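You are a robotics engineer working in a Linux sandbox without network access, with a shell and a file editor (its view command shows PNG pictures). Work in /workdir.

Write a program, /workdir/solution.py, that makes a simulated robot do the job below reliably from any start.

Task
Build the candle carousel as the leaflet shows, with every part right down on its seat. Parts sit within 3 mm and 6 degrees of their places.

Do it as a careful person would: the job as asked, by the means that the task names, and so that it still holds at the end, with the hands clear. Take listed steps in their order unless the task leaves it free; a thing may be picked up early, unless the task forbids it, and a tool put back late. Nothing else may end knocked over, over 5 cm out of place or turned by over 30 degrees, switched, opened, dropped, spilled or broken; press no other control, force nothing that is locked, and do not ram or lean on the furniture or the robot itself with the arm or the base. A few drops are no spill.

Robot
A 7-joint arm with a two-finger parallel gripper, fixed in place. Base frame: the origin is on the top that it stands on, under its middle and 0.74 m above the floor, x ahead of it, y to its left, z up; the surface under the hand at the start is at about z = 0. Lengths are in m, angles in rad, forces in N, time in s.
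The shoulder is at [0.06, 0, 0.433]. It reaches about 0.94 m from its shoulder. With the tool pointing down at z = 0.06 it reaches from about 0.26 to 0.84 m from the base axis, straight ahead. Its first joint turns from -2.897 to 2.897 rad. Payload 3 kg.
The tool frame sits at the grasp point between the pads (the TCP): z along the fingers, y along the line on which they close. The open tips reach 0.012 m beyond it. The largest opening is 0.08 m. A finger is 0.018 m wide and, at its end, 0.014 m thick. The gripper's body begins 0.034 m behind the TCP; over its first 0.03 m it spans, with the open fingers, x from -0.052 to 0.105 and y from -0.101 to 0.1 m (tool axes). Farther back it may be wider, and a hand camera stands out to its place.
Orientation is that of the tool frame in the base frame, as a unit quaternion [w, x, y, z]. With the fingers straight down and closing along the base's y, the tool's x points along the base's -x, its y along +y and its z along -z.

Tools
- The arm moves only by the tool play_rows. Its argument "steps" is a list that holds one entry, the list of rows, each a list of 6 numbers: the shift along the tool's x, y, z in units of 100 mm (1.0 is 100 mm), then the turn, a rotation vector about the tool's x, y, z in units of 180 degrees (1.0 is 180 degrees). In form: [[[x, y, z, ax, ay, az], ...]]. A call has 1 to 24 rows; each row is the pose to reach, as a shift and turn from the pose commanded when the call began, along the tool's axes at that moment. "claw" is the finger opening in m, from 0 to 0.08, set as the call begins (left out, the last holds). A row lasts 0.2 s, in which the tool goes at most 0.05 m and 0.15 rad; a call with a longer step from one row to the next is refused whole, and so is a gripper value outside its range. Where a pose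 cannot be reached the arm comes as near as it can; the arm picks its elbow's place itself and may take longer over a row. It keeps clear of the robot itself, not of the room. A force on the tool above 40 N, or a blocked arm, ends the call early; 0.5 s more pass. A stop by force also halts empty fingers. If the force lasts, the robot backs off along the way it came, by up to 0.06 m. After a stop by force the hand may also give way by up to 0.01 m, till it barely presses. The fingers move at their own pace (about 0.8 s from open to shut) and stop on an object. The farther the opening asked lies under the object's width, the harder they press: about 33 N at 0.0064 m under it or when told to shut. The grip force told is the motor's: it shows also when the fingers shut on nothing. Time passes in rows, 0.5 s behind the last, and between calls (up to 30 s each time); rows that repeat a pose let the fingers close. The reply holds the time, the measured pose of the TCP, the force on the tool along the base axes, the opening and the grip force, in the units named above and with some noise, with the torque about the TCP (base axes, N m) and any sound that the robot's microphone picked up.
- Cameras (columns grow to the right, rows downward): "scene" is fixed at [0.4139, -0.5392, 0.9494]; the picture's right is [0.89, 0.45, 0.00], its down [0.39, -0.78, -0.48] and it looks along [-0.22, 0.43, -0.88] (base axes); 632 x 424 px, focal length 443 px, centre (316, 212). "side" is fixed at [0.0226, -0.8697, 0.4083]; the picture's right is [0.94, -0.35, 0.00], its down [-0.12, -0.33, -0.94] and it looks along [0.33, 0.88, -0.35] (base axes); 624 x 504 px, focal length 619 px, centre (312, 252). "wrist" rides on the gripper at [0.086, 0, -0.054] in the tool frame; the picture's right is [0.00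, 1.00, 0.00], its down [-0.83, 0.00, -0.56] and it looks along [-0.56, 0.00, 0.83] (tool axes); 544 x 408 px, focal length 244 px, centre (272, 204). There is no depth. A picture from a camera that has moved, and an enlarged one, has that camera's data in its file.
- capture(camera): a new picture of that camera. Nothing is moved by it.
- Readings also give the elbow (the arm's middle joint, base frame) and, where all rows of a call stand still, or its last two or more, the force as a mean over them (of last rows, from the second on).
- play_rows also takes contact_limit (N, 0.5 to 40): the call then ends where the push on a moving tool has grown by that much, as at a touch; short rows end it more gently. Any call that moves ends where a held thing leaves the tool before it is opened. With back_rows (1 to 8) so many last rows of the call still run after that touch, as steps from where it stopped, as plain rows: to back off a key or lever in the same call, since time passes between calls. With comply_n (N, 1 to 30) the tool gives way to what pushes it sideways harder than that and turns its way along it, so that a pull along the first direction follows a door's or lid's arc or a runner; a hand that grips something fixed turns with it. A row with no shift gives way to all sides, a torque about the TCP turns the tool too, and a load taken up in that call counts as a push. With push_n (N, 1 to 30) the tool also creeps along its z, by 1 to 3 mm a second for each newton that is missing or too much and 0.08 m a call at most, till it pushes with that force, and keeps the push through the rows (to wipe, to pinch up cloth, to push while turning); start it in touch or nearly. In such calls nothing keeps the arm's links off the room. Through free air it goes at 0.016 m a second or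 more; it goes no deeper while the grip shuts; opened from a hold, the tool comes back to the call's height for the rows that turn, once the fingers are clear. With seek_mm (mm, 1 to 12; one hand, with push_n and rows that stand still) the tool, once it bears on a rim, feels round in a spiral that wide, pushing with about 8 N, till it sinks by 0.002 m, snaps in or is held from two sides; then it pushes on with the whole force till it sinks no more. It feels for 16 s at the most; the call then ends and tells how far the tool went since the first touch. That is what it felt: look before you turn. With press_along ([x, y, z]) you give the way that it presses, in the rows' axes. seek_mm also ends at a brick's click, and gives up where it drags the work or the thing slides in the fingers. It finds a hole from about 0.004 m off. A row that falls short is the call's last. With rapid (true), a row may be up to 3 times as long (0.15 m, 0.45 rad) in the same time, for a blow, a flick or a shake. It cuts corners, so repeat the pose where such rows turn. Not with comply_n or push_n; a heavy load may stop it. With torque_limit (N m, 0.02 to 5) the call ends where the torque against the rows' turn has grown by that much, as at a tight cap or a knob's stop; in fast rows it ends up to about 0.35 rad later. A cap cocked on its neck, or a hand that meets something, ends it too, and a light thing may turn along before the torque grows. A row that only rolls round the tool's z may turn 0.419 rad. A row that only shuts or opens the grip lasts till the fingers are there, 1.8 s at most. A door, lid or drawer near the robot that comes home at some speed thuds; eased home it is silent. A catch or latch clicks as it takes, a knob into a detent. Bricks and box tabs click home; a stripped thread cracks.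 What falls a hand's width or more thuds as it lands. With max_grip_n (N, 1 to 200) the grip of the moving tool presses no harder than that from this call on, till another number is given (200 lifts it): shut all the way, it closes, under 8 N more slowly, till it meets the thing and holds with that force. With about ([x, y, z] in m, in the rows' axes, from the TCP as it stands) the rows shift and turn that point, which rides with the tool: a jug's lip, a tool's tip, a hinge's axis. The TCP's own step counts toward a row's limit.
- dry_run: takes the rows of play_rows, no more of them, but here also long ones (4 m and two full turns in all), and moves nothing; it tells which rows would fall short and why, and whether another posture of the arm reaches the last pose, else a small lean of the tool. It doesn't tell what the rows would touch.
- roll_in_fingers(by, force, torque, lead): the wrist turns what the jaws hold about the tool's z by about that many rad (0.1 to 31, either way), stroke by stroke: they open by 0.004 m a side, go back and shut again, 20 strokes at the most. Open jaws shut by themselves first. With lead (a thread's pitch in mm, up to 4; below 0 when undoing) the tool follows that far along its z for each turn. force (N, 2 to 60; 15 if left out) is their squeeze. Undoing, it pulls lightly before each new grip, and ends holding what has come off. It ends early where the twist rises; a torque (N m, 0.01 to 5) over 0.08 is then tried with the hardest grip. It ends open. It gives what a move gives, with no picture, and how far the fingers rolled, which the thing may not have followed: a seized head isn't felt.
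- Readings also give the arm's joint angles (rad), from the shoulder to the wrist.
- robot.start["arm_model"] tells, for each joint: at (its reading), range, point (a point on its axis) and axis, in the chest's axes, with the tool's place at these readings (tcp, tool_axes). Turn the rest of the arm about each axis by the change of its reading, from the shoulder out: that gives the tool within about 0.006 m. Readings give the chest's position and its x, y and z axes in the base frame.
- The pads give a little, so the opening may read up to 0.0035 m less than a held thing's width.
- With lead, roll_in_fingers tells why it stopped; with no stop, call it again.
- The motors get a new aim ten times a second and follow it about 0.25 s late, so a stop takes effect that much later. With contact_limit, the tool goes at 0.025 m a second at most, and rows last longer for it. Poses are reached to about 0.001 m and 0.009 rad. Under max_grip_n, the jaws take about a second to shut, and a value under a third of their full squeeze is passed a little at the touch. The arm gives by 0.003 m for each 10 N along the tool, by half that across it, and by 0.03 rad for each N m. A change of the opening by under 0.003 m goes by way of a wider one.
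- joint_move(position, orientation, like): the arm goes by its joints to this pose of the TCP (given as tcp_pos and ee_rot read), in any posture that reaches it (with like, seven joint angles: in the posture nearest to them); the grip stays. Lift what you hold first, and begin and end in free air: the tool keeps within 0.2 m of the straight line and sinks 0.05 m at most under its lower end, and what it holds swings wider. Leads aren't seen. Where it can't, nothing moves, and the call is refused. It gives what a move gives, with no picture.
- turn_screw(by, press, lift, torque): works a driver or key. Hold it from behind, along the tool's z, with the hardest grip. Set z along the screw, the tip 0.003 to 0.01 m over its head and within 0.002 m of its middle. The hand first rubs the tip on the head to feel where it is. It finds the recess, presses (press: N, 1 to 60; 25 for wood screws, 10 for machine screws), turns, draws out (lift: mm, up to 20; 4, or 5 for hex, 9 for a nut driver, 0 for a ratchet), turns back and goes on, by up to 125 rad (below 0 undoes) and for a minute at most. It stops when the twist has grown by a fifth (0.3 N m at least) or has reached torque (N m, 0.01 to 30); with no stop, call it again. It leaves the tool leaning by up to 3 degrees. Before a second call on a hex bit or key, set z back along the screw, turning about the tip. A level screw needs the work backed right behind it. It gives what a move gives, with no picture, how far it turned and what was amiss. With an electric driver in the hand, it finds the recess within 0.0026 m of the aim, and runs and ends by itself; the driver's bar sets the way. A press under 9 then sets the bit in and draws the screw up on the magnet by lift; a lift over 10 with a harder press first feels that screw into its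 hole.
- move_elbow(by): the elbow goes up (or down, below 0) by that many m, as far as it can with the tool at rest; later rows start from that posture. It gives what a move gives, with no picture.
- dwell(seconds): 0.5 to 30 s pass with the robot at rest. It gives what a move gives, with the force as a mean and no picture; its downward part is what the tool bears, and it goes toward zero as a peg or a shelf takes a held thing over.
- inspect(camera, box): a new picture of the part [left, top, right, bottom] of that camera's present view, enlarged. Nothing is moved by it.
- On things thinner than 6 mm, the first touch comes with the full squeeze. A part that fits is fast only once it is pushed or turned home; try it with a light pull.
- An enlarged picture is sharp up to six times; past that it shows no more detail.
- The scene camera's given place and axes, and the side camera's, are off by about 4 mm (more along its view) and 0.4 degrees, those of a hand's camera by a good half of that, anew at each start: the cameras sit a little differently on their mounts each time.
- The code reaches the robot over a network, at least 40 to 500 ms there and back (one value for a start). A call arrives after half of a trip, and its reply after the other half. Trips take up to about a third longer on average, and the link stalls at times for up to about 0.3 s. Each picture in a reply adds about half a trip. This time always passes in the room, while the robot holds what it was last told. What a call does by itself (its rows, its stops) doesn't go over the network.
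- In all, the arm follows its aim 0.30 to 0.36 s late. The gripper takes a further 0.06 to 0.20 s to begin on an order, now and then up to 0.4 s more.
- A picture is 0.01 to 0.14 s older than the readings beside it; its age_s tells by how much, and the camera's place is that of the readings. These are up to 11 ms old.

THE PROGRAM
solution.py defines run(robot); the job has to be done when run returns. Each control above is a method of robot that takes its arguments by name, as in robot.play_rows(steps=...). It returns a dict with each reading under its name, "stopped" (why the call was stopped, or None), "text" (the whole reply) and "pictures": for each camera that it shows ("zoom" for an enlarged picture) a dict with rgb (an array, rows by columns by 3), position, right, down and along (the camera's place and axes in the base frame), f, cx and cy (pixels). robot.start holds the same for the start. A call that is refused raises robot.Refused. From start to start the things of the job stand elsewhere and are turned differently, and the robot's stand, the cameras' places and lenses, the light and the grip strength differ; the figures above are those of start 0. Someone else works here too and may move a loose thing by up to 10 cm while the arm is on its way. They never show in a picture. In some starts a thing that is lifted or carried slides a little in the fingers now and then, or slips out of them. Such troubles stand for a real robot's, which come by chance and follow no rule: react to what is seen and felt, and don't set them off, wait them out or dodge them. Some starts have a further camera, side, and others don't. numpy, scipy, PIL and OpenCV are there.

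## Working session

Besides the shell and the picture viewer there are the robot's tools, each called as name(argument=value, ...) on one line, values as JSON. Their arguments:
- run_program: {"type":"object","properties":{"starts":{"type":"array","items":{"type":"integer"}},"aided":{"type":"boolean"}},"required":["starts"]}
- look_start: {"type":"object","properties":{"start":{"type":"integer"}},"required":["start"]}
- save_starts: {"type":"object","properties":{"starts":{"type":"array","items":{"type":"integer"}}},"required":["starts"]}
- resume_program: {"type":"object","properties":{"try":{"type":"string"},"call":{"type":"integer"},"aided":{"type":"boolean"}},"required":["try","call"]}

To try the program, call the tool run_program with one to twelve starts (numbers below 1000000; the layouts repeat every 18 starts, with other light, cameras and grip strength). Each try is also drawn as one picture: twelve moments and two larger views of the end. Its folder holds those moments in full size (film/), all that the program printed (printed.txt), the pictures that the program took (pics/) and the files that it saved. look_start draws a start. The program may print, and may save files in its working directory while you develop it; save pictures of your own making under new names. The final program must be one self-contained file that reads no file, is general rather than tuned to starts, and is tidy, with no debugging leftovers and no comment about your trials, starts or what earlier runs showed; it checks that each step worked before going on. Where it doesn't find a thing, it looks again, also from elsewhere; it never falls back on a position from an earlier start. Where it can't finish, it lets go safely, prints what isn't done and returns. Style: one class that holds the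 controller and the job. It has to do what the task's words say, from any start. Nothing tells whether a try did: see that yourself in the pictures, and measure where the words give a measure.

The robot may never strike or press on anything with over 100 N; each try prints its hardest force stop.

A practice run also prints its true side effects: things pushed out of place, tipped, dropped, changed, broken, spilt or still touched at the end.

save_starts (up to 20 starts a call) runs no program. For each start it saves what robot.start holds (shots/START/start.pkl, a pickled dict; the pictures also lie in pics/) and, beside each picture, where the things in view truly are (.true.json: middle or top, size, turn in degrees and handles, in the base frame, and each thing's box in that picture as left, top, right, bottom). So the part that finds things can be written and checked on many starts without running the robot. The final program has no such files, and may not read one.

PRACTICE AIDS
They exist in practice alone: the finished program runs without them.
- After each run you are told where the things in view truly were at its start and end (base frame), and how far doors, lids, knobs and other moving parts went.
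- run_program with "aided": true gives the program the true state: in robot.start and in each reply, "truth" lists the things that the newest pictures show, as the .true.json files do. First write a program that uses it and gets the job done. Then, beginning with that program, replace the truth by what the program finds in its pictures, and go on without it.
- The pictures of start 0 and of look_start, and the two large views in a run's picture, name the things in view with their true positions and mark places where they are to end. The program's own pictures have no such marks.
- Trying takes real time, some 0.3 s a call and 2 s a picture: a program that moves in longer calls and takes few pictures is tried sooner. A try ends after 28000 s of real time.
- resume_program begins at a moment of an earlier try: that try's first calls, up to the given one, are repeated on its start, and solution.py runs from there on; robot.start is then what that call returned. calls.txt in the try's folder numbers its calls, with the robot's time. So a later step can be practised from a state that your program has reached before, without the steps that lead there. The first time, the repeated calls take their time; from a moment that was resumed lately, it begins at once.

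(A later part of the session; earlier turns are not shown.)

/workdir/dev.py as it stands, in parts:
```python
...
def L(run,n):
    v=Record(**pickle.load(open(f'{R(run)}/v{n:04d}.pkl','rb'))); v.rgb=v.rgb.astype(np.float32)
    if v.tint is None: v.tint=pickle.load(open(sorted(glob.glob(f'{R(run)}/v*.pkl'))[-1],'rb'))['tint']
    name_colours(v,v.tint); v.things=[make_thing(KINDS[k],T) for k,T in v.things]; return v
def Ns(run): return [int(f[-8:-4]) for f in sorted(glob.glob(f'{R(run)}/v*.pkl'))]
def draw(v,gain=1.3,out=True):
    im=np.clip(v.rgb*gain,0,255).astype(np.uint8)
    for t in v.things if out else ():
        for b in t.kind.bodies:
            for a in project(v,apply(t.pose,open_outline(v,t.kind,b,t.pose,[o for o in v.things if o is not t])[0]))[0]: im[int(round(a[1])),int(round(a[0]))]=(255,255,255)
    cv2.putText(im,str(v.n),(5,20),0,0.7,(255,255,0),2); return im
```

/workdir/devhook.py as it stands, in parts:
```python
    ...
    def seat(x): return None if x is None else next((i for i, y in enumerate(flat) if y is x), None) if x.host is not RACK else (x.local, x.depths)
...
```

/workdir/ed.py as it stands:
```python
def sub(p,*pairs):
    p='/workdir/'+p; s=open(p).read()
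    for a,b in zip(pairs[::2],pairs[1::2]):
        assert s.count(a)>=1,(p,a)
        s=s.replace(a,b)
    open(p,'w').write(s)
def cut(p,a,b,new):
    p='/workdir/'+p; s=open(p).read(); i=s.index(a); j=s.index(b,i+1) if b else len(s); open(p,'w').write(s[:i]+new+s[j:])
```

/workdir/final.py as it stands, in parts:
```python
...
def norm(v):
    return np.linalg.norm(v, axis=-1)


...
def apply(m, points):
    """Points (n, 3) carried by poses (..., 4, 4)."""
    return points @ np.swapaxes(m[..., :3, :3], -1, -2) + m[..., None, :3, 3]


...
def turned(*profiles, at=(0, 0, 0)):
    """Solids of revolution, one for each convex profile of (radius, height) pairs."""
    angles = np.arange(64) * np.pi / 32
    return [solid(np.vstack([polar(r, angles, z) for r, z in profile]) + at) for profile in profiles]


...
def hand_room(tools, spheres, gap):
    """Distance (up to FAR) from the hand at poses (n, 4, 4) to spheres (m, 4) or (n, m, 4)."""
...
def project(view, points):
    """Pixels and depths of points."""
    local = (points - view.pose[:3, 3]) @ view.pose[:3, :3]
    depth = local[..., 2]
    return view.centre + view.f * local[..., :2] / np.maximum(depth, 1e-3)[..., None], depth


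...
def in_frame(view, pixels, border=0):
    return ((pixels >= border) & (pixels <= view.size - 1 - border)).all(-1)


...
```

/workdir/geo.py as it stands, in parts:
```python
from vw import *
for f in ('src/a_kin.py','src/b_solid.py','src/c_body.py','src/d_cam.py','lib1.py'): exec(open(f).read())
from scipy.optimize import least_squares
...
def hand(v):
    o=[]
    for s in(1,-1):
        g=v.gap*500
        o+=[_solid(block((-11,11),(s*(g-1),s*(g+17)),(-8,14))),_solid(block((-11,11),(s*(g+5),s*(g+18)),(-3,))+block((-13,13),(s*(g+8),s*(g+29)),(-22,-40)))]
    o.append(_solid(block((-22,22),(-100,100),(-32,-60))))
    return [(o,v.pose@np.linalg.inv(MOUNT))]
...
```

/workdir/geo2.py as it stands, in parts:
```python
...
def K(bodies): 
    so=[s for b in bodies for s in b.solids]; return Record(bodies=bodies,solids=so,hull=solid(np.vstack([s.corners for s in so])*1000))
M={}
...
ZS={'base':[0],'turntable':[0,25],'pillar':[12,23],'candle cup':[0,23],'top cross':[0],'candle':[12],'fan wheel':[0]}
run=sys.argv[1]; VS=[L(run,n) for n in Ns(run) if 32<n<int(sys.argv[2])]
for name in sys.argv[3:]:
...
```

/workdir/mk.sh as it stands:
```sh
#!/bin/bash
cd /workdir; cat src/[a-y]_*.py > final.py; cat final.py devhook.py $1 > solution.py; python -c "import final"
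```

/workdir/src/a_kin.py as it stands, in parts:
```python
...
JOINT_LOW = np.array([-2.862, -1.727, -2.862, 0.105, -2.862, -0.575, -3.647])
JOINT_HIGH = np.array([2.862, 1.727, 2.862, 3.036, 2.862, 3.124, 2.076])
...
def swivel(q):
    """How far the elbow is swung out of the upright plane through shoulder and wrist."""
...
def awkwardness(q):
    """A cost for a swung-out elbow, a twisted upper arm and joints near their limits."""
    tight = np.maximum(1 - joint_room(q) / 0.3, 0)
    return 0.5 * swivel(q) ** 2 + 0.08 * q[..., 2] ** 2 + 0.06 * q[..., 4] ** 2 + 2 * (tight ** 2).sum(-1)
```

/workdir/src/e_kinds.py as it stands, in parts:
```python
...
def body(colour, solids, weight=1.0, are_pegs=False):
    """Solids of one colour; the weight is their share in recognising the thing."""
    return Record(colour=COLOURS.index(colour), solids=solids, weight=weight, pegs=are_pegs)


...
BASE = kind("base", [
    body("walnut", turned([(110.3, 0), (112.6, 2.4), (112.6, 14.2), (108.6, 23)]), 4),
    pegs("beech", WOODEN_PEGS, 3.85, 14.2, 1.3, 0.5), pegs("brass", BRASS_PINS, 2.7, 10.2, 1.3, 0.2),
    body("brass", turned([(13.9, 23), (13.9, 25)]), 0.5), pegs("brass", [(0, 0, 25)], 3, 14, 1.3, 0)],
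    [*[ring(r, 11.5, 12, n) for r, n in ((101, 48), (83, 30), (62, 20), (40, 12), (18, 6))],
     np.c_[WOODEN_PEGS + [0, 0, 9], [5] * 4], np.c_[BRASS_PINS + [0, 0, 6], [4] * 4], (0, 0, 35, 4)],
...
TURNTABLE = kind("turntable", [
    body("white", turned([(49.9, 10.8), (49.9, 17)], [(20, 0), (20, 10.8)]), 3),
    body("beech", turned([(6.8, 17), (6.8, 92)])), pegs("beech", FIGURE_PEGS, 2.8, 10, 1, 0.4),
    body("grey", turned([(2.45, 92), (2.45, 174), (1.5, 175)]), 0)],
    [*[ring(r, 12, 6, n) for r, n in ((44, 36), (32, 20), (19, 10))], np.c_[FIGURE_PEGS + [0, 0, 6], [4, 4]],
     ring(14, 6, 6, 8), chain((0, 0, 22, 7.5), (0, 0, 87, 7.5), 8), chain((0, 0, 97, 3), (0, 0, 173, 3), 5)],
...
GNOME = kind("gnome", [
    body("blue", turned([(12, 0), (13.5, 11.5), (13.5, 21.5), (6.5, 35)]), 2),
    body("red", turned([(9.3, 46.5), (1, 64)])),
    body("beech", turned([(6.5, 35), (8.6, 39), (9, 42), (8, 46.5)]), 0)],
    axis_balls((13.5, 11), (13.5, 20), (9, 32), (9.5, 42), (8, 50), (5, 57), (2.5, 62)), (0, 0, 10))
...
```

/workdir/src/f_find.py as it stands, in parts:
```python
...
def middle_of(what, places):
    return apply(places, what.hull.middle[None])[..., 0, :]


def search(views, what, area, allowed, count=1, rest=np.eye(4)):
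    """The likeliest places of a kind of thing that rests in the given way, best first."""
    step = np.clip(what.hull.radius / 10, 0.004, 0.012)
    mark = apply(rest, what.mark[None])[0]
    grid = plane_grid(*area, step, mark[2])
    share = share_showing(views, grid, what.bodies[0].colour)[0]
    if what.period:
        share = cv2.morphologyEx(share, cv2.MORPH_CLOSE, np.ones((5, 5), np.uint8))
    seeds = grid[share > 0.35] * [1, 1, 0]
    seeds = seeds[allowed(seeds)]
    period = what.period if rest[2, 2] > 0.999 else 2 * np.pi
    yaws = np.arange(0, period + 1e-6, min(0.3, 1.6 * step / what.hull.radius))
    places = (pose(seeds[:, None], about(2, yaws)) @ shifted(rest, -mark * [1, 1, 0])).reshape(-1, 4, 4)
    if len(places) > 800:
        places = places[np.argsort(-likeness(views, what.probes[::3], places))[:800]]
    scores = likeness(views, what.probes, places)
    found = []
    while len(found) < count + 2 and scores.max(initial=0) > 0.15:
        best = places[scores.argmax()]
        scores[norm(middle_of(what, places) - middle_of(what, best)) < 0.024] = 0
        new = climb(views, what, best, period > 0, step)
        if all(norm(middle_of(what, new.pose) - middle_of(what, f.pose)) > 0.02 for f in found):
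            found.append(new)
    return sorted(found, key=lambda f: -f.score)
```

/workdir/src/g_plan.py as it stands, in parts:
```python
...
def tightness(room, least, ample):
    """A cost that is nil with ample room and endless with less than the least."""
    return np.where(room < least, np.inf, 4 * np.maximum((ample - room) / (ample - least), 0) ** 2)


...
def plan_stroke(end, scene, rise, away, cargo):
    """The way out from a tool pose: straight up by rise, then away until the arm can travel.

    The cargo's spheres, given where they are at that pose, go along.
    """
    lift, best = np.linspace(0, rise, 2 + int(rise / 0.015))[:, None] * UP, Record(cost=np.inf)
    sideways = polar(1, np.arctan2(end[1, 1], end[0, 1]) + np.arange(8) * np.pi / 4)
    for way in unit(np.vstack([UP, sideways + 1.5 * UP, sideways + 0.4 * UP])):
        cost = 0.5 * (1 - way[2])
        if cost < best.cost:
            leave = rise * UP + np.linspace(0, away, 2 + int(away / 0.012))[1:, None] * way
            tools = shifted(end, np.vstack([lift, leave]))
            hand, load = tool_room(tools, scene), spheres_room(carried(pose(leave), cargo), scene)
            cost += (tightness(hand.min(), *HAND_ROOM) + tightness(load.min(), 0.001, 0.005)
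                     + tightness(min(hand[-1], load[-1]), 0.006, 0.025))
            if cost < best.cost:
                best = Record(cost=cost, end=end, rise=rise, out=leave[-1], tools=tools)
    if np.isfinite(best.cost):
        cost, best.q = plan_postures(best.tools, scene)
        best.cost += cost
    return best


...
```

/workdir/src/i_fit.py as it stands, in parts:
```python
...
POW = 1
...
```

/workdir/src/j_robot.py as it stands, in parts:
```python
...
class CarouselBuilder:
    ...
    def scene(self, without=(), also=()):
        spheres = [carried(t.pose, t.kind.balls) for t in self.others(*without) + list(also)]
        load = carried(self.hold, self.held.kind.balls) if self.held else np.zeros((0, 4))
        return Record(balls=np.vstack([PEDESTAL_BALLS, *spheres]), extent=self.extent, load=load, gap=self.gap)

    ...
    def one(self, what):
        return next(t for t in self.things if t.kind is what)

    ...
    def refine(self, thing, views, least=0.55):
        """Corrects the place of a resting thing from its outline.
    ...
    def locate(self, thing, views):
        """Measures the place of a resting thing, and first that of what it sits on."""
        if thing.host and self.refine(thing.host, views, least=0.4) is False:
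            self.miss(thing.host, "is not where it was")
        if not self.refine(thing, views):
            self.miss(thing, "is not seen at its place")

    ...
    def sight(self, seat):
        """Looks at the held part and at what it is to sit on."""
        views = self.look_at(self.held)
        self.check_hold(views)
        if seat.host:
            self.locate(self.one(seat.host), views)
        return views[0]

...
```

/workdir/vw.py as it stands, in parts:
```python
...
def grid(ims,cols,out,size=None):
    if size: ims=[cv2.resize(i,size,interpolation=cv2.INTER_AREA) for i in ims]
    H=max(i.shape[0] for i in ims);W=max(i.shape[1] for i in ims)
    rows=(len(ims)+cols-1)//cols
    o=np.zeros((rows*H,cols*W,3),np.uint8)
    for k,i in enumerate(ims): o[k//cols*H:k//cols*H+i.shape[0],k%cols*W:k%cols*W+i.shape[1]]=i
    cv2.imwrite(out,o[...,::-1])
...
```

```bash
cd /workdir && cat > t.py <<'EOF'
from ed import *
sub('src/i_fit.py',' ** POW','','POW = 1\n','')
sub('src/f_find.py','''        if all(norm(middle_of(what, new.pose) - middle_of(what, f.pose)) > 0.02 for f in found):
''','''        fresh = all(norm(middle_of(what, new.pose) - middle_of(what, f.pose)) > 0.02 for f in found)
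        if fresh and allowed(apply(new.pose, what.mark[None]))[0]:
''')
sub('src/j_robot.py','''            self.locate(self.one(seat.host), views)
        return views[0]''','''            self.locate(self.one(BASE), views)
        if seat.host is TURNTABLE:
            self.refine(self.one(TURNTABLE), views, least=0.7)
        return views[0]''')
EOF
python t.py; echo "TRIES=2" > x.py; ./mk.sh x.py
```

```text
(no output)
```

run_program(starts=[5], aided=true)

```text
start 5: the program ran to its end; ended at 136 s after 77 calls; force stops 0; side effects: none; picture: runs/016_start5/film.png
truly, at the start (base frame, m): carousel base middle [0.269, 0.055, 0.02], turned -89.0 degrees; turntable middle [0.152, -0.197, 0.088], turned -41.0 degrees; gnome middle [0.439, 0.32, 0.032], turned 154.0 degrees; turned pillar middle [0.36, 0.386, 0.077], turned -89.0 degrees; candle cup middle [0.366, -0.141, 0.015], turned 10.0 degrees; thin candle middle [0.308, 0.385, 0.048], turned -89.0 degrees; turned pillar middle [0.36, 0.336, 0.077], turned -89.0 degrees; candle cup middle [0.311, -0.491, 0.015], turned -108.0 degrees; thin candle middle [0.308, 0.335, 0.048], turned -89.0 degrees; turned pillar middle [0.361, 0.286, 0.077], turned -89.0 degrees; candle cup middle [0.194, -0.361, 0.015], turned 159.0 degrees; thin candle middle [0.309, 0.285, 0.048], turned -89.0 degrees; turned pillar middle [0.361, 0.236, 0.077], turned -89.0 degrees; candle cup middle [0.421, -0.005, 0.015], turned -3.0 degrees; thin candle middle [0.309, 0.235, 0.048], turned -89.0 degrees; top cross middle [0.219, 0.235, 0.006], turned -48.0 degrees
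truly, at the end (base frame, m): carousel base middle [0.409, 0.056, 0.02], turned -112.0 degrees; turntable middle [0.152, -0.197, 0.088], turned -41.0 degrees; gnome middle [0.439, 0.32, 0.032], turned 154.0 degrees; turned pillar middle [0.36, 0.386, 0.077], turned -89.0 degrees; candle cup middle [0.366, -0.141, 0.015], turned 10.0 degrees; thin candle middle [0.308, 0.385, 0.048], turned -89.0 degrees; turned pillar middle [0.36, 0.336, 0.077], turned -89.0 degrees; candle cup middle [0.311, -0.491, 0.015], turned -108.0 degrees; thin candle middle [0.308, 0.335, 0.048], turned -89.0 degrees; turned pillar middle [0.361, 0.286, 0.077], turned -89.0 degrees; candle cup middle [0.194, -0.361, 0.015], turned 159.0 degrees; thin candle middle [0.309, 0.285, 0.048], turned -89.0 degrees; turned pillar middle [0.361, 0.236, 0.077], turned -89.0 degrees; candle cup middle [0.565, 0.226, 0.015], turned -63.0 degrees; thin candle middle [0.309, 0.235, 0.048], turned -89.0 degrees; top cross middle [0.219, 0.235, 0.006], turned -48.0 degrees
Traceback (most recent call last):
  File "solution.py", line 1733, in run
    else: b.build()
          ~~~~~~~^^
  File "solution.py", line 1647, in build
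    self.persist(self.fill, seat)
    ~~~~~~~~~~~~^^^^^^^^^^^^^^^^^
  File "solution.py", line 1703, in persist
    return super().persist(action, *a)
           ~~~~~~~~~~~~~~~^^^^^^^^^^^^
  File "solution.py", line 1640, in persist
    raise RuntimeError("too many mishaps in a row")
RuntimeError: too many mishaps in a row

real 90 s, in calls 71 s
```

```bash
cd /workdir && tail -32 runs/016_start5/all.txt | cut -c1-380
```

```text
26 joint_move [0.08, 0.29, -0.46, 2.8, 0.97, 0.9, -0.01] -> t 40.4 [0.2923, -0.0351, 0.1309] F [0.1, -0.2, 0.5] M [0.0, 0.02, -0.02] gap 0.0798 0.1 q [0.042, 0.284, -0.431, 2.801, 0.956, 0.897, -0.002] | None []
28 joint_move [0.36, -0.1, -0.12, 2.86, -0.02, 0.63, -3.13] -> t 46.1 [0.3539, 0.0732, 0.2066] F [-0.1, -0.4, 0.2] M [0.0, 0.04, 0.0] gap 0.0798 0.0 q [0.265, -0.098, -0.021, 2.862, -0.009, 0.628, -3.136] | None []
30 joint_move [0.74, 0.12, 0.1, 2.68, -0.46, 1.06, -0.21] -> t 51.4 [0.2848, 0.1621, 0.1936] F [0.2, 0.2, -0.2] M [0.01, -0.01, 0.01] gap 0.0798 0.1 q [0.731, 0.115, 0.105, 2.681, -0.459, 1.056, -0.209] | None []
32 play_rows {'claw': 0.034, 'rows': 1, 'last': [-0.0, 0.0, 0.0, -0.0, 0.0, -0.0]} -> t 62.8 [0.2848, 0.1621, 0.1936] F [0.1, -0.6, 0.5] M [0.01, 0.01, 0.0] gap 0.0335 0.1 q [0.73, 0.115, 0.105, 2.681, -0.459, 1.056, -0.209] | None []
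33 joint_move [0.39, 0.04, 0.1, 2.7, -0.18, 0.78, 0.53] -> t 64.9 [0.357, 0.1406, 0.2002] F [0.2, 0.5, 0.2] M [-0.03, 0.04, 0.02] gap 0.0335 0.0 q [0.552, 0.038, -0.065, 2.7, -0.175, 0.777, 0.52] | None []
34 joint_move [-0.02, 0.45, -0.0, 2.75, 0.0, -0.05, 1.55] -> t 67.3 [0.4211, -0.006, 0.0884] F [0.1, -0.5, 0.6] M [0.02, 0.01, 0.0] gap 0.0335 0.0 q [-0.019, 0.445, 0.012, 2.749, 0.047, -0.052, 1.513] | None []
37 play_rows {'contact_limit': 5, 'rows': 7, 'last': [0.012, -0.008, 0.577, 0.0, 0.0, 0.002]} -> t 71.5 [0.4203, -0.0051, 0.0295] F [0.7, 0.8, -0.6] M [0.0, -0.02, 0.01] gap 0.0335 0.1 q [-0.024, 0.672, 0.021, 2.653, 0.059, -0.185, 1.508] | None []
39 play_rows {'claw': 0.0, 'rows': 1, 'last': [0.0, 0.0, -0.0, -0.0, 0.0, 0.0]} -> t 73.3 [0.4202, -0.005, 0.0294] F [-0.6, 0.1, 0.0] M [-0.02, 0.01, -0.02] gap 0.0192 23.7 q [-0.024, 0.672, 0.021, 2.653, 0.059, -0.185, 1.508] | None []
40 play_rows {'rows': 9, 'last': [0.001, -0.001, -0.58, -0.0, 0.0, -0.0]} -> t 76.0 [0.4193, -0.0045, 0.0886] F [-0.5, -0.2, -0.6] M [-0.05, 0.01, -0.03] gap 0.0192 23.2 q [-0.01, 0.442, 0.014, 2.754, 0.077, -0.054, 1.499] | None []
41 joint_move [0.23, 0.48, 0.02, 2.41, 0.04, 0.25, -1.16] -> t 80.7 [0.5286, 0.1204, 0.1183] F [-0.2, 0.0, 0.3] M [0.01, -0.01, 0.02] gap 0.0192 22.9 q [0.197, 0.478, 0.045, 2.41, -0.002, 0.25, -1.133] | None []
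42 joint_move [0.42, 0.68, -0.0, 2.13, 0.01, 0.33, -3.25] -> t 84.6 [0.5652, 0.2262, 0.082] F [-0.6, 1.2, -0.3] M [0.02, 0.02, 0.0] gap 0.0192 22.8 q [0.377, 0.684, 0.035, 2.129, -0.065, 0.328, -3.192] | None []
45 play_rows {'contact_limit': 5, 'rows': 4, 'last': [-0.0, 0.0, 0.449, -0.005, -0.001, -0.0]} -> t 88.0 [0.5659, 0.2266, 0.0374] F [0.6, -0.8, 0.3] M [-0.01, 0.04, 0.0] gap 0.0192 23.1 q [0.401, 0.805, 0.012, 2.07, -0.098, 0.265, -3.163] | None []
48 play_rows {'contact_limit': 6, 'rows': 4, 'last': [-0.006, 0.001, 0.109, 0.003, -0.001, -0.0]} -> t 90.5 [0.5653, 0.2263, 0.0297] F [0.5, 0.6, 0.6] M [-0.02, 0.0, -0.01] gap 0.0192 22.6 q [0.389, 0.826, 0.021, 2.058, -0.099, 0.262, -3.166] | stopped in row 4: the force on the tool changed by as much as was asked; the commanded pose now lies on the row's line, as far along as
49 play_rows {'claw': 0.029199999999999997, 'rows': 1, 'last': [0.0, 0.0, -0.0, 0.0, -0.0, 0.0]} -> t 91.8 [0.5652, 0.2263, 0.0296] F [0.4, 0.1, -0.5] M [0.0, 0.04, 0.02] gap 0.0296 0.1 q [0.389, 0.826, 0.021, 2.058, -0.099, 0.262, -3.166] | None []
50 play_rows {'rows': 7, 'last': [-0.001, 0.005, -0.522, 0.0, 0.0, 0.0]} -> t 94.0 [0.5649, 0.2253, 0.0817] F [-0.8, 0.3, -0.1] M [0.0, -0.01, 0.0] gap 0.0296 0.0 q [0.367, 0.684, 0.042, 2.129, -0.113, 0.332, -3.159] | None []
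53 play_rows {'claw': 0.08, 'rows': 1, 'last': [-0.0, 0.0, 0.0, -0.0, -0.0, 0.0]} -> t 96.2 [0.565, 0.2254, 0.0817] F [-0.5, 0.1, -0.4] M [-0.04, 0.01, 0.02] gap 0.08 0.0 q [0.367, 0.686, 0.042, 2.128, -0.113, 0.332, -3.159] | None []
54 play_rows {'claw': 0.08, 'rows': 1, 'last': [-0.0, 0.0, 0.0, 0.0, -0.0, 0.0]} -> t 97.9 [0.565, 0.2254, 0.0817] F [-0.7, 0.0, -0.1] M [-0.01, -0.02, 0.04] gap 0.08 0.0 q [0.367, 0.686, 0.042, 2.128, -0.113, 0.332, -3.159] | None []
55 joint_move [0.3, 0.19, 0.06, 2.78, -1.59, 0.43, -0.67] -> t 102.3 [0.37, 0.112, 0.144] F [0.3, -0.6, 0.1] M [0.01, -0.02, -0.03] gap 0.08 0.0 q [0.318, 0.187, 0.04, 2.775, -1.576, 0.426, -0.681] | None []
56 joint_move [0.32, 0.3, -0.03, 2.85, -2.09, 0.34, 0.02] -> t 104.4 [0.292, 0.0797, 0.1023] F [-0.9, 0.5, 0.0] M [-0.01, 0.0, -0.03] gap 0.08 0.0 q [0.326, 0.297, -0.03, 2.85, -2.093, 0.347, 0.028] | None []
59 play_rows {'contact_limit': 5, 'rows': 7, 'last': [-0.208, -0.016, 0.564, 0.001, 0.001, -0.001]} -> t 108.8 [0.2927, 0.0805, 0.0414] F [-0.7, 0.4, -0.8] M [-0.02, 0.01, -0.01] gap 0.08 0.0 q [0.281, 0.562, 0.051, 2.712, -2.276, 0.45, 0.246] | None []
61 play_rows {'claw': 0.064, 'rows': 1, 'last': [-0.0, -0.0, -0.0, 0.0, -0.0, -0.0]} -> t 110.5 [0.2923, 0.0803, 0.0414] F [-0.1, -0.5, 0.3] M [-0.12, 0.17, 0.01] gap 0.0747 22.8 q [0.281, 0.562, 0.051, 2.714, -2.276, 0.45, 0.246] | None []
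62 play_rows {'rows': 24, 'last': [1.073, -0.949, 0.395, -0.043, -0.0, 0.118]} -> t 116.3 [0.441, 0.0691, 0.0411] F [-0.5, 0.3, -0.1] M [-0.01, 0.0, -0.05] gap 0.0747 22.6 q [0.248, 0.632, -0.101, 2.426, -1.576, 0.276, -0.248] | None []
63 play_rows {'claw': 0.08, 'rows': 1, 'last': [0.0, 0.0, -0.0, -0.0, 0.0, -0.0]} -> t 117.6 [0.4408, 0.069, 0.0421] F [0.2, 0.3, -0.2] M [-0.03, 0.0, -0.03] gap 0.0801 0.1 q [0.25, 0.628, -0.098, 2.429, -1.555, 0.284, -0.267] | None []
64 play_rows {'rows': 8, 'last': [0.206, 0.002, -0.563, -0.0, 0.0, -0.0]} -> t 120.1 [0.4411, 0.0686, 0.1012] F [0.2, -0.4, -0.4] M [-0.01, -0.03, 0.0] gap 0.0801 0.0 q [0.211, 0.421, -0.061, 2.56, -1.349, 0.325, -0.501] | None []
66 play_rows {'claw': 0.019, 'rows': 1, 'last': [0.0, -0.0, 0.0, 0.0, -0.0, 0.0]} -> t 122.4 [0.4412, 0.0688, 0.1011] F [0.5, -0.3, -0.6] M [-0.02, -0.03, 0.0] gap 0.0191 0.0 q [0.211, 0.421, -0.061, 2.56, -1.349, 0.325, -0.501] | None []
67 joint_move [-0.41, 0.27, -0.05, 2.64, -0.79, 0.73, -0.3] -> t 124.5 [0.3338, -0.198, 0.1444] F [-0.8, -0.6, -1.1] M [-0.01, 0.0, -0.01] gap 0.0191 0.0 q [-0.386, 0.267, -0.073, 2.639, -0.784, 0.73, -0.304] | None []
68 joint_move [-1.03, 0.11, -0.05, 2.71, -0.23, 1.14, -0.1] -> t 126.6 [0.1374, -0.2153, 0.1948] F [-0.6, 0.4, 0.5] M [0.01, -0.01, -0.03] gap 0.0191 0.0 q [-1.014, 0.112, -0.059, 2.714, -0.222, 1.141, -0.101] | None []
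71 dwell {'seconds': 1} -> t 129.1 [0.1375, -0.2153, 0.1948] F [-0.1, 0.0, -0.1] M [0.02, 0.0, -0.01] gap 0.0191 0.0 q [-1.012, 0.112, -0.059, 2.714, -0.223, 1.141, -0.101] | None []
72 play_rows {'claw': 0.019, 'rows': 1, 'last': [0.0, 0.0, 0.0, 0.0, -0.0, -0.0]} -> t 130.3 [0.1375, -0.2153, 0.1948] F [-0.5, -0.4, 0.4] M [-0.01, -0.01, -0.01] gap 0.0191 0.1 q [-1.012, 0.112, -0.059, 2.714, -0.223, 1.141, -0.101] | None []
73 joint_move [-1.18, 0.12, -0.03, 2.71, 0.25, 1.14, 0.1] -> t 132.1 [0.1745, -0.1991, 0.1934] F [0.3, 0.3, 0.3] M [0.01, 0.04, -0.01] gap 0.0191 0.0 q [-1.08, 0.12, -0.124, 2.709, 0.257, 1.145, 0.091] | None []
76 play_rows {'contact_limit': 5, 'rows': 7, 'last': [-0.377, -0.233, 0.352, -0.0, -0.001, -0.001]} -> t 134.4 [0.1698, -0.1983, 0.1897] F [0.2, 0.2, 1.8] M [-0.02, 0.02, 0.01] gap 0.0191 0.1 q [-1.082, 0.131, -0.131, 2.714, 0.251, 1.134, 0.082] | stopped in row 3: the force on the tool changed by as much as was asked; the commanded pose now lies on the row's line, as far along
77 play_rows {'rows': 1, 'last': [0.023, 0.042, -0.033, -0.001, -0.001, -0.001]} -> t 135.5 [0.1747, -0.199, 0.194] F [-0.2, -1.1, 0.4] M [0.0, 0.03, 0.02] gap 0.0191 0.1 q [-1.077, 0.115, -0.127, 2.714, 0.26, 1.143, 0.084] | None []
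```

```bash
cd /workdir && cat > t.py <<'EOF'
from dev import *
ims=[]
for run in ('runs/015_start0','runs/015_start1','runs/014_start0'):
    c=[]
    for n in Ns(run):
        if n<34 or n>170: continue
        v=L(run,n); t=[t for t in v.things if t.kind is GNOME][0]; px,d=project(v,middle_of(GNOME,t.pose))
        if in_frame(v,px,60) and v.f/d>3000: c.append(v)
    ims+=[draw(v,1.2) for v in c[:4]]
grid(ims,4,'v/a.png',(440,330))
EOF
python t.py; ls v pics | head -60
```

```text
pics:

v:
a.png
b.png
scenes0.png
scenes1.png
scenes2.png
```

View /workdir/v/a.png

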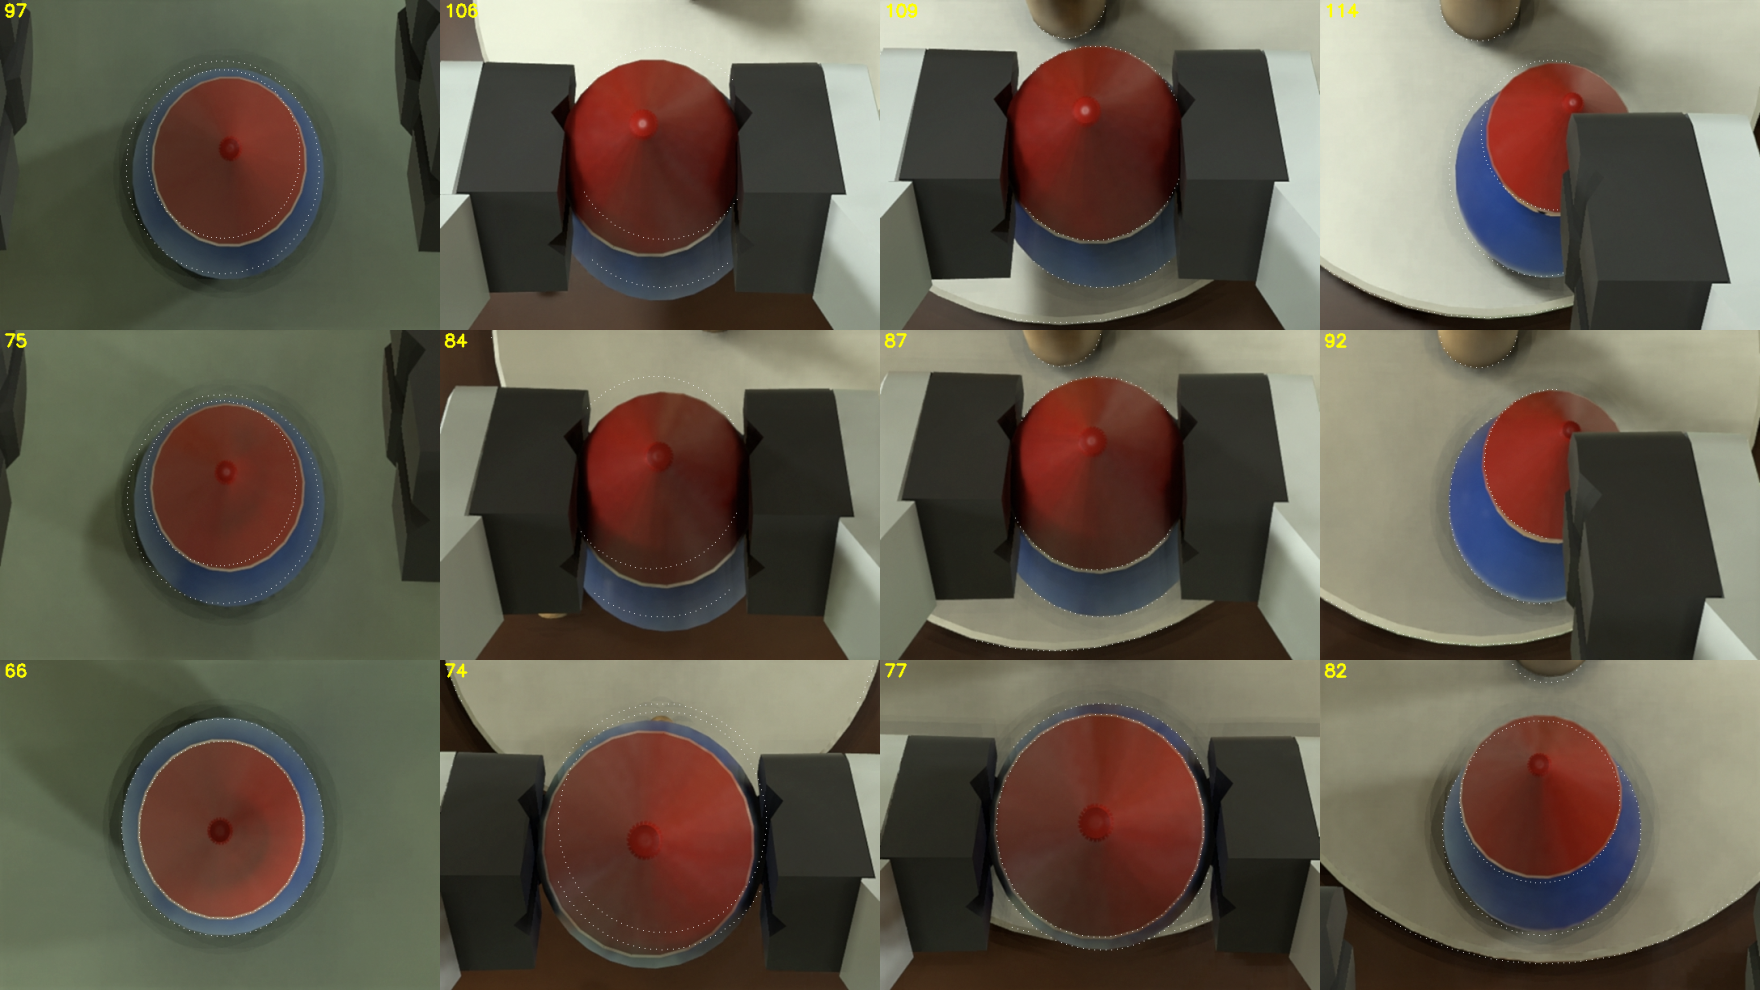

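```bash
cd /workdir && cat > t.py <<'EOF'
from ed import *
sub('geo2.py',"ZS={","""M['gnome']=(lambda p:K([body("blue", turned([(p.r0, 0), (p.r1, p.z1), (p.r2, p.z2), (p.r3, p.z3)]), 2),body("red", turned([(p.rh, p.zh), (p.rt, p.zt)])),body("beech", turned([(p.r3, p.z3), (p.r4, p.z4), (p.r5, p.z5), (p.r6, p.zh)]), 0)]),dict(r0=12,r1=13.5,z1=11.5,r2=13.5,z2=21.5,r3=6.5,z3=35,rh=9.3,zh=46.5,rt=1,zt=64,r4=8.6,z4=39,r5=9,z5=42,r6=8.5))
M['fir tree']=(lambda p:K([body("green", turned([(p.r0, 0), (p.r0, p.z1)], [(p.r1, p.z1), (p.s1, p.z2)], [(p.r2, p.z2), (p.s2, p.z3)],[(p.r3, p.z3), (0.3, p.z4)]))]),dict(r0=12,z1=13,r1=14.5,s1=7.6,z2=28.2,r2=12,s2=5.1,z3=43.2,r3=8.5,z4=62))
ZS={'gnome':[0,42],'fir tree':[0,42],""","VS=[L(run,n) for n in Ns(run) if 32<n<int(sys.argv[2])]","VS=[L(r,n) for r in run.split(',') for n in Ns(r) if 32<n<int(sys.argv[2])]","[:45]","[:120]")
sub('src/g_plan.py','''    The cargo's spheres, given where they are at that pose, go along.''','''    The way suits both the open hand that leaves the cargo's spheres behind and the hand that carries them.''',
'''                     + tightness(min(hand[-1], load[-1]), 0.006, 0.025))''','''                     + tightness(min(hand[-1], load[-1]), 0.006, 0.025))
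            past = hand_room(tools, cargo, scene.gap)
            cost += tightness(past.min() - min(past[0], 0.011), -0.003, -0.001)''')
sub('src/a_kin.py','''    return 0.5 * swivel(q) ** 2 + 0.08 * q[..., 2] ** 2 + 0.06 * q[..., 4] ** 2 + 2 * (tight ** 2).sum(-1)''',
'''    twisted = (q - (JOINT_LOW + JOINT_HIGH) / 2) ** 2 @ [0, 0, 0.08, 0, 0.06, 0, 0.02]
    return 0.5 * swivel(q) ** 2 + twisted + 2 * (tight ** 2).sum(-1)''','a twisted upper arm and','twisted links and')
EOF
python t.py; (OMP_NUM_THREADS=1 python geo2.py runs/015_start0,runs/015_start1,runs/014_start0 280 gnome > f0.txt & OMP_NUM_THREADS=1 python geo2.py runs/015_start0,runs/015_start1,runs/014_start0 280 "fir tree" candle > f1.txt; wait); cat f0.txt f1.txt; grep -E "PLACE|short" runs/015_start0/log.txt | cut -c1-70 | paste - - | cut -c1-130
```

```text
gnome 101 0.955 r0=11.04(0.0) r1=13.15(0.0) z1=14.26(0.3) r2=13.28(0.0) z2=21.41(0.1) r3=6.22(0.0) z3=34.03(0.1) rh=9.12(0.0) zh=45.93(0.1) rt=0.95(0.1) zt=64.40(0.1) r4=8.55(0.0) z4=38.40(0.1) r5=8.94(1.1) z5=41.94(1.1) r6=9.09(0.0)
fir tree 99 0.966 r0=11.79(0.0) z1=13.09(0.1) r1=14.38(0.0) s1=8.03(0.1) z2=28.19(0.1) r2=12.05(0.0) s2=4.76(0.1) z3=43.39(0.1) r3=8.47(0.0) z4=61.91(0.1)
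candle 99 0.847 r0=7.11(0.0) z0=2.76(0.2) z1=64.92(0.1) r1=1.32(0.1)
84 PLACE turntable gap 4.1 holdy -0.6 cost 0.0 lean 48 yaw 172 out(0.0	##    short -1.2 [-0.4, 1.3, 0.6]
106 PLACE gnome gap 17.3 holdy 0.5 cost 0.1 lean 62 yaw 126 out(-4.0 -	##    short -2.7 [1.0, 0.2, 0.8]
128 PLACE fir tree gap 15.7 holdy -1.1 cost 0.2 lean 61 yaw -53 out(-1	##    short 4.0 [-0.3, 0.1, 0.5]
##    short -3.3 [-1.5, 0.9, 4.4]	149 PLACE pillar gap 15.7 holdy -0.2 cost 0.0 lean 40 yaw -159 out(0.0
##    short -0.2 [-0.9, 0.1, 1.3]	170 PLACE pillar gap 15.3 holdy -0.9 cost 0.0 lean 40 yaw -114 out(0.0
##    short 0.2 [0.5, 0.9, 0.1]	192 PLACE pillar gap 15.7 holdy -0.4 cost 0.6 lean 40 yaw 81 out(0.0 0
##    short 11.1 [0.5, 0.0, -0.7]	##    short -1.0 [0.6, -0.5, 0.0]
220 PLACE pillar gap 15.6 holdy -0.5 cost 0.0 lean 40 yaw 125 out(0.0 	##    short 10.6 [-0.7, 0.0, -1.2]
##    short -1.2 [-1.9, -0.7, 8.0]	243 PLACE top cross gap 21.1 holdy -0.8 cost 0.0 lean 30 yaw -174 out(
##    short 19.2 [-0.1, -0.1, 0.2]	247 PLACE top cross gap 21.1 holdy -0.8 cost 0.0 lean 30 yaw -174 out(
##    short -1.3 [0.8, -0.3, 0.2]	267 PLACE candle cup gap 19.2 holdy -0.8 cost 0.1 lean -26 yaw -54 out
##    short 7.4 [-0.7, -0.2, -1.2]	##    short 8.3 [-1.3, -0.4, 1.2]
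##    short 9.8 [-0.1, -0.6, 0.0]	##    short 9.6 [0.9, 0.4, 1.4]
##    short 8.3 [0.3, 0.1, -0.2]	##    short 9.7 [0.6, -0.2, 1.0]
##    short 7.4 [2.9, 1.1, -0.3]	##    short 0.0 [0.1, 0.9, 1.0]
334 PLACE candle cup gap 18.9 holdy -1.1 cost 0.0 lean 39 yaw -129 out	##    short -1.4 [-0.2, -0.7, 0.9]
358 PLACE candle cup gap 18.9 holdy -1.0 cost 0.3 lean -26 yaw 125 out	##    short -0.4 [1.0, 0.8, 0.6]
380 PLACE candle cup gap 19.1 holdy -1.1 cost 0.3 lean 55 yaw 81 out(-	##    short 7.8 [-0.7, -0.5, -0.2]
##    short -0.2 [-0.5, 0.2, -0.2]	407 PLACE candle gap 13.2 holdy -1.0 cost 0.2 lean -18 yaw -39 out(0.0
##    short 12.7 [-1.1, -0.3, 0.5]	##    short 12.4 [-0.7, 0.9, 0.7]
##    short 14.1 [0.8, 0.2, 0.4]	##    short 12.4 [-0.4, -0.8, 0.8]
##    short 12.3 [-0.5, -0.6, 0.1]	##    short 12.9 [-1.9, -0.2, 1.4]
##    short -0.1 [-0.2, 0.4, 0.8]	452 PLACE candle gap 13.0 holdy -0.8 cost 0.0 lean 40 yaw -144 out(0.0
##    short -1.7 [0.2, 0.3, 1.8]	473 PLACE candle gap 12.9 holdy 0.6 cost 1.3 lean 48 yaw -24 out(0.0 0
##    short -1.9 [-0.2, 0.3, 0.3]	511 PLACE candle gap 12.9 holdy -0.6 cost 0.1 lean 70 yaw 95 out(-16.0
##    short -1.4 [0.7, -0.7, 1.6]	
```

```bash
cd /workdir && sed -n '/^ *192 hold/,/^ *228 /p;/^ *267 hold/,/^ *304 /p;/^ *407 hold/,/^ *440 /p' runs/015_start0/log.txt | grep -v "see rack" | sed 's/doubt([^)]*)//' | cut -c1-150 | head -90
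```

```text
   192 hold 0.98/347 d(-2.0 0.2 -0.2) rot(-3.5 1.8 2.2)  err(0.6 -0.7 1.2)
   192 see base  0.95/950 d(-0.1 0.2 1.4) z1.3  err(0.5 -0.9 0.8) dyaw 0.3
192 PLACE pillar gap 15.7 holdy -0.4 cost 0.6 lean 40 yaw 81 out(0.0 0.0 64.0) q[-1.3  0.7  0.7  2.8 -2.3 -0.2 -3. ]
   195 hold 0.98/352 d(-0.1 0.1 -0.0) rot(1.1 1.1 -0.1)  err(0.6 -0.9 1.6)
   195 see base  0.95/1186 d(0.0 0.0 -0.0) z1.3  err(0.5 -0.9 0.8) dyaw 0.1
##    short 11.1 [0.5, 0.0, -0.7]
   199 hold 0.99/355 d(-0.1 0.8 -0.0) rot(9.8 1.6 0.5)  err(0.4 0.0 1.6)
   199 see base  0.96/1146 d(0.0 0.2 -0.2) z1.1  err(0.5 -0.7 0.6) dyaw 0.2
##    short -1.0 [0.6, -0.5, 0.0]
   204 see base  0.89/1260 d(0.3 -0.0 0.3) z1.5  err(0.9 -0.7 1.0) dyaw -0.2
   204 see pillar  1.00/262 d(0.3 0.0 -0.5) z24.0  err(1.3 -0.4 0.5)
204 t=297 REACH pillar at (347.2 427.7 12.7) cost 0.0 lean 40 yaw -126 out(0.0 0.0 60.0) q[ 0.9  0.7  0.   1.7 -0.   1.4  0. ]
   212 see pillar  1.00/260 d(-0.2 0.3 -0.4) z12.5  err(0.5 -0.7 -0.0)
   214 see pillar  1.00/230 d(0.3 -0.1 0.3) z12.8  err(0.6 -1.0 0.3)
   220 hold 1.00/341 d(-0.5 -1.4 -0.4) rot(-5.2 -11.3 3.9)  err(0.2 -0.4 1.1) tilt 1
   220 see base  0.91/1036 d(0.0 -0.4 -0.4) z1.1  err(0.9 -1.2 0.6) dyaw 0.3
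220 PLACE pillar gap 15.6 holdy -0.5 cost 0.0 lean 40 yaw 125 out(0.0 0.0 64.0) q[-0.3  0.2  0.1  2.7  0.6  0.9  0.3]
   223 hold 1.00/343 d(0.0 -0.1 -0.1) rot(0.0 0.6 0.2)  err(1.0 -0.7 0.9)
   223 see base  0.94/1305 d(0.0 -0.2 0.1) z1.2  err(0.9 -1.2 0.7) dyaw 0.1
##    short 10.6 [-0.7, 0.0, -1.2]
##    short -1.2 [-1.9, -0.7, 8.0]
   229 see base  0.93/1329 d(0.3 0.3 -0.8) z0.4  err(1.2 -0.9 -0.1) dyaw 0.0
   229 see pillar  0.98/243 d(-0.0 0.6 -0.0) z23.7  err(1.1 0.1 0.2)
229 t=334 REACH top cross at (220.3 284.2 1.4) cost 0.2 lean 30 yaw -48 out(-14.9 16.4 51.3) q[ 1.4  0.5 -0.1  2.5 -0.8  0.5 -0.2]
   234 see top cross  1.00/378 d(0.0 -0.1 0.1) z1.5  
   236 see top cross  0.99/206 d(0.3 0.2 -0.1) z1.4  
   243 hold 0.95/377 d(3.1 -0.9 -3.8) rot(5.3 -66.9 0.4)  
   243 see base  0.90/255 d(-0.8 0.2 0.1) z0.5  err(0.3 -0.9 0.0) dyaw -0.1
243 PLACE top cross gap 21.1 holdy -0.8 cost 0.0 lean 30 yaw -174 out(0.0 0.0 87.0) q[0.2 0.  0.  2.5 0.1 1.1 0.1]
   246 hold 0.96/367 d(-0.1 0.0 -0.1) rot(1.6 -1.1 -2.8)  
   246 see base  0.87/211 d(0.3 0.1 0.3) z0.8  err(0.6 -0.7 0.3) dyaw 0.0
##    short 19.2 [-0.1, -0.1, 0.2]
247 PLACE top cross gap 21.1 holdy -0.8 cost 0.0 lean 30 yaw -174 out(0.0 0.0 87.0) q[0.2 0.  0.  2.5 0.1 1.1 0.1]
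   250 hold 0.98/365 d(0.4 -0.0 -1.6) rot(3.1 -37.1 0.6)  
   250 see base  0.98/287 d(-0.1 -0.0 0.6) z1.4  err(0.6 -0.6 0.9) dyaw 0.1
##    short -1.3 [0.8, -0.3, 0.2]
   255 see base  0.94/983 d(-0.3 0.1 -1.1) z0.4  err(0.3 -0.5 -0.1) dyaw 0.0
   255 see top cross  0.94/374 d(-0.2 -0.0 0.7) z139.0  
255 t=368 REACH candle cup at (331.0 -79.0 0.6) cost 0.3 lean -26 yaw -30 out(5.7 -21.4 51.3) q[-0.4  0.4  0.   2.7  0.1  0.5 -3.1]
   260 see candle cup  0.96/312 d(-0.4 0.2 -0.0) z0.6  err(0.6 0.2 0.6)
   262 see candle cup  1.00/199 d(-0.1 0.0 0.1) z0.6  err(0.5 0.2 0.6)
   267 hold 0.97/272 d(0.5 2.6 -0.0) rot(11.9 11.6 -6.9)  err(1.1 0.3 0.3)
   267 hold 0.97/272 d(0.5 2.6 -0.0) rot(11.9 11.6 -6.9)  err(1.1 0.3 0.3)
   267 see base  0.92/966 d(0.8 0.2 0.2) z0.6  err(1.1 -0.3 0.1) dyaw 0.1
   267 see base  0.92/966 d(0.8 0.2 0.2) z0.6  err(1.1 -0.3 0.1) dyaw 0.1
267 PLACE candle cup gap 19.2 holdy -0.8 cost 0.1 lean -26 yaw -54 out(-4.0 -24.6 52.4) q[-0.2  0.4  0.1  2.6  0.6  0.6 -2.8]
267 PLACE candle cup gap 19.2 holdy -0.8 cost 0.1 lean -26 yaw -54 out(-4.0 -24.6 52.4) q[-0.2  0.4  0.1  2.6  0.6  0.6 -2.8]
   270 hold 0.98/274 d(0.0 -0.1 -0.0) rot(1.8 2.9 0.1)  err(0.6 -0.4 0.6) tilt 1
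   270 hold 0.98/274 d(0.0 -0.1 -0.0) rot(1.8 2.9 0.1)  err(0.6 -0.4 0.6) tilt 1
   270 see base  0.95/728 d(-0.0 -0.4 -0.1) z0.4  err(1.0 -0.7 -0.1) dyaw 0.1
   270 see base  0.95/728 d(-0.0 -0.4 -0.1) z0.4  err(1.0 -0.7 -0.1) dyaw 0.1
##    short 7.4 [-0.7, -0.2, -1.2]
##    short 7.4 [-0.7, -0.2, -1.2]
   274 hold 0.97/273 d(-0.0 -0.0 0.0) rot(1.1 1.3 -0.0)  err(0.3 0.4 -0.1) tilt 2
   274 hold 0.97/273 d(-0.0 -0.0 0.0) rot(1.1 1.3 -0.0)  err(0.3 0.4 -0.1) tilt 2
   274 see base  0.89/770 d(-0.1 0.5 -0.3) z0.1  err(0.8 -0.2 -0.4) dyaw 0.1
   274 see base  0.89/770 d(-0.1 0.5 -0.3) z0.1  err(0.8 -0.2 -0.4) dyaw 0.1
##    short 8.3 [-1.3, -0.4, 1.2]
##    short 8.3 [-1.3, -0.4, 1.2]
   278 hold 0.96/269 d(-0.2 0.1 0.1) rot(2.9 14.9 -0.2)  err(1.4 0.3 0.9)
   278 hold 0.96/269 d(-0.2 0.1 0.1) rot(2.9 14.9 -0.2)  err(1.4 0.3 0.9)
   278 see base  0.90/758 d(0.3 0.3 0.1) z0.2  err(1.0 0.0 -0.3) dyaw 0.0
   278 see base  0.90/758 d(0.3 0.3 0.1) z0.2  err(1.0 0.0 -0.3) dyaw 0.0
##    short 9.8 [-0.1, -0.6, 0.0]
##    short 9.8 [-0.1, -0.6, 0.0]
   282 hold 0.97/268 d(-0.2 0.1 -0.0) rot(7.5 5.0 -0.4)  err(0.7 -0.4 0.2) tilt 1
   282 hold 0.97/268 d(-0.2 0.1 -0.0) rot(7.5 5.0 -0.4)  err(0.7 -0.4 0.2) tilt 1
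   282 see base  0.89/714 d(-0.2 -0.7 0.3) z0.5  err(0.9 -0.6 0.0) dyaw 0.1
   282 see base  0.89/714 d(-0.2 -0.7 0.3) z0.5  err(0.9 -0.6 0.0) dyaw 0.1
##    short 9.6 [0.9, 0.4, 1.4]
##    short 9.6 [0.9, 0.4, 1.4]
   286 hold 0.97/267 d(-0.1 0.1 -0.0) rot(2.8 0.9 -0.0)  err(0.3 -0.4 0.2) tilt 1
   286 hold 0.97/267 d(-0.1 0.1 -0.0) rot(2.8 0.9 -0.0)  err(0.3 -0.4 0.2) tilt 1
   286 see base  0.90/721 d(-0.1 0.2 0.1) z0.6  err(0.8 -0.4 0.1) dyaw 0.1
   286 see base  0.90/721 d(-0.1 0.2 0.1) z0.6  err(0.8 -0.4 0.1) dyaw 0.1
##    short 8.3 [0.3, 0.1, -0.2]
##    short 8.3 [0.3, 0.1, -0.2]
   290 hold 0.98/269 d(0.0 0.1 0.1) rot(6.7 0.2 -0.1)  err(1.1 0.6 -0.2) tilt 1
   290 hold 0.98/269 d(0.0 0.1 0.1) rot(6.7 0.2 -0.1)  err(1.1 0.6 -0.2) tilt 1
   290 see base  0.89/681 d(-0.1 -0.1 -0.3) z0.3  err(0.6 -0.5 -0.2) dyaw -0.1
   290 see base  0.89/681 d(-0.1 -0.1 -0.3) z0.3  err(0.6 -0.5 -0.2) dyaw -0.1
##    short 9.7 [0.6, -0.2, 1.0]
##    short 9.7 [0.6, -0.2, 1.0]
   294 hold 0.96/265 d(-0.3 0.3 0.1) rot(6.6 11.7 0.2)  err(1.1 0.4 0.5)
   294 hold 0.96/265 d(-0.3 0.3 0.1) rot(6.6 11.7 0.2)  err(1.1 0.4 0.5)
   294 see base  0.94/710 d(0.2 -0.5 0.3) z0.5  err(0.8 -0.9 0.0) dyaw -0.1
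   294 see base  0.94/710 d(0.2 -0.5 0.3) z0.5  err(0.8 -0.9 0.0) dyaw -0.1
##    short 7.4 [2.9, 1.1, -0.3]
##    short 7.4 [2.9, 1.1, -0.3]
   298 hold 0.98/264 d(-0.1 0.2 -0.0) rot(7.2 3.0 -0.7)  err(1.1 -0.2 0.9) tilt 1
```

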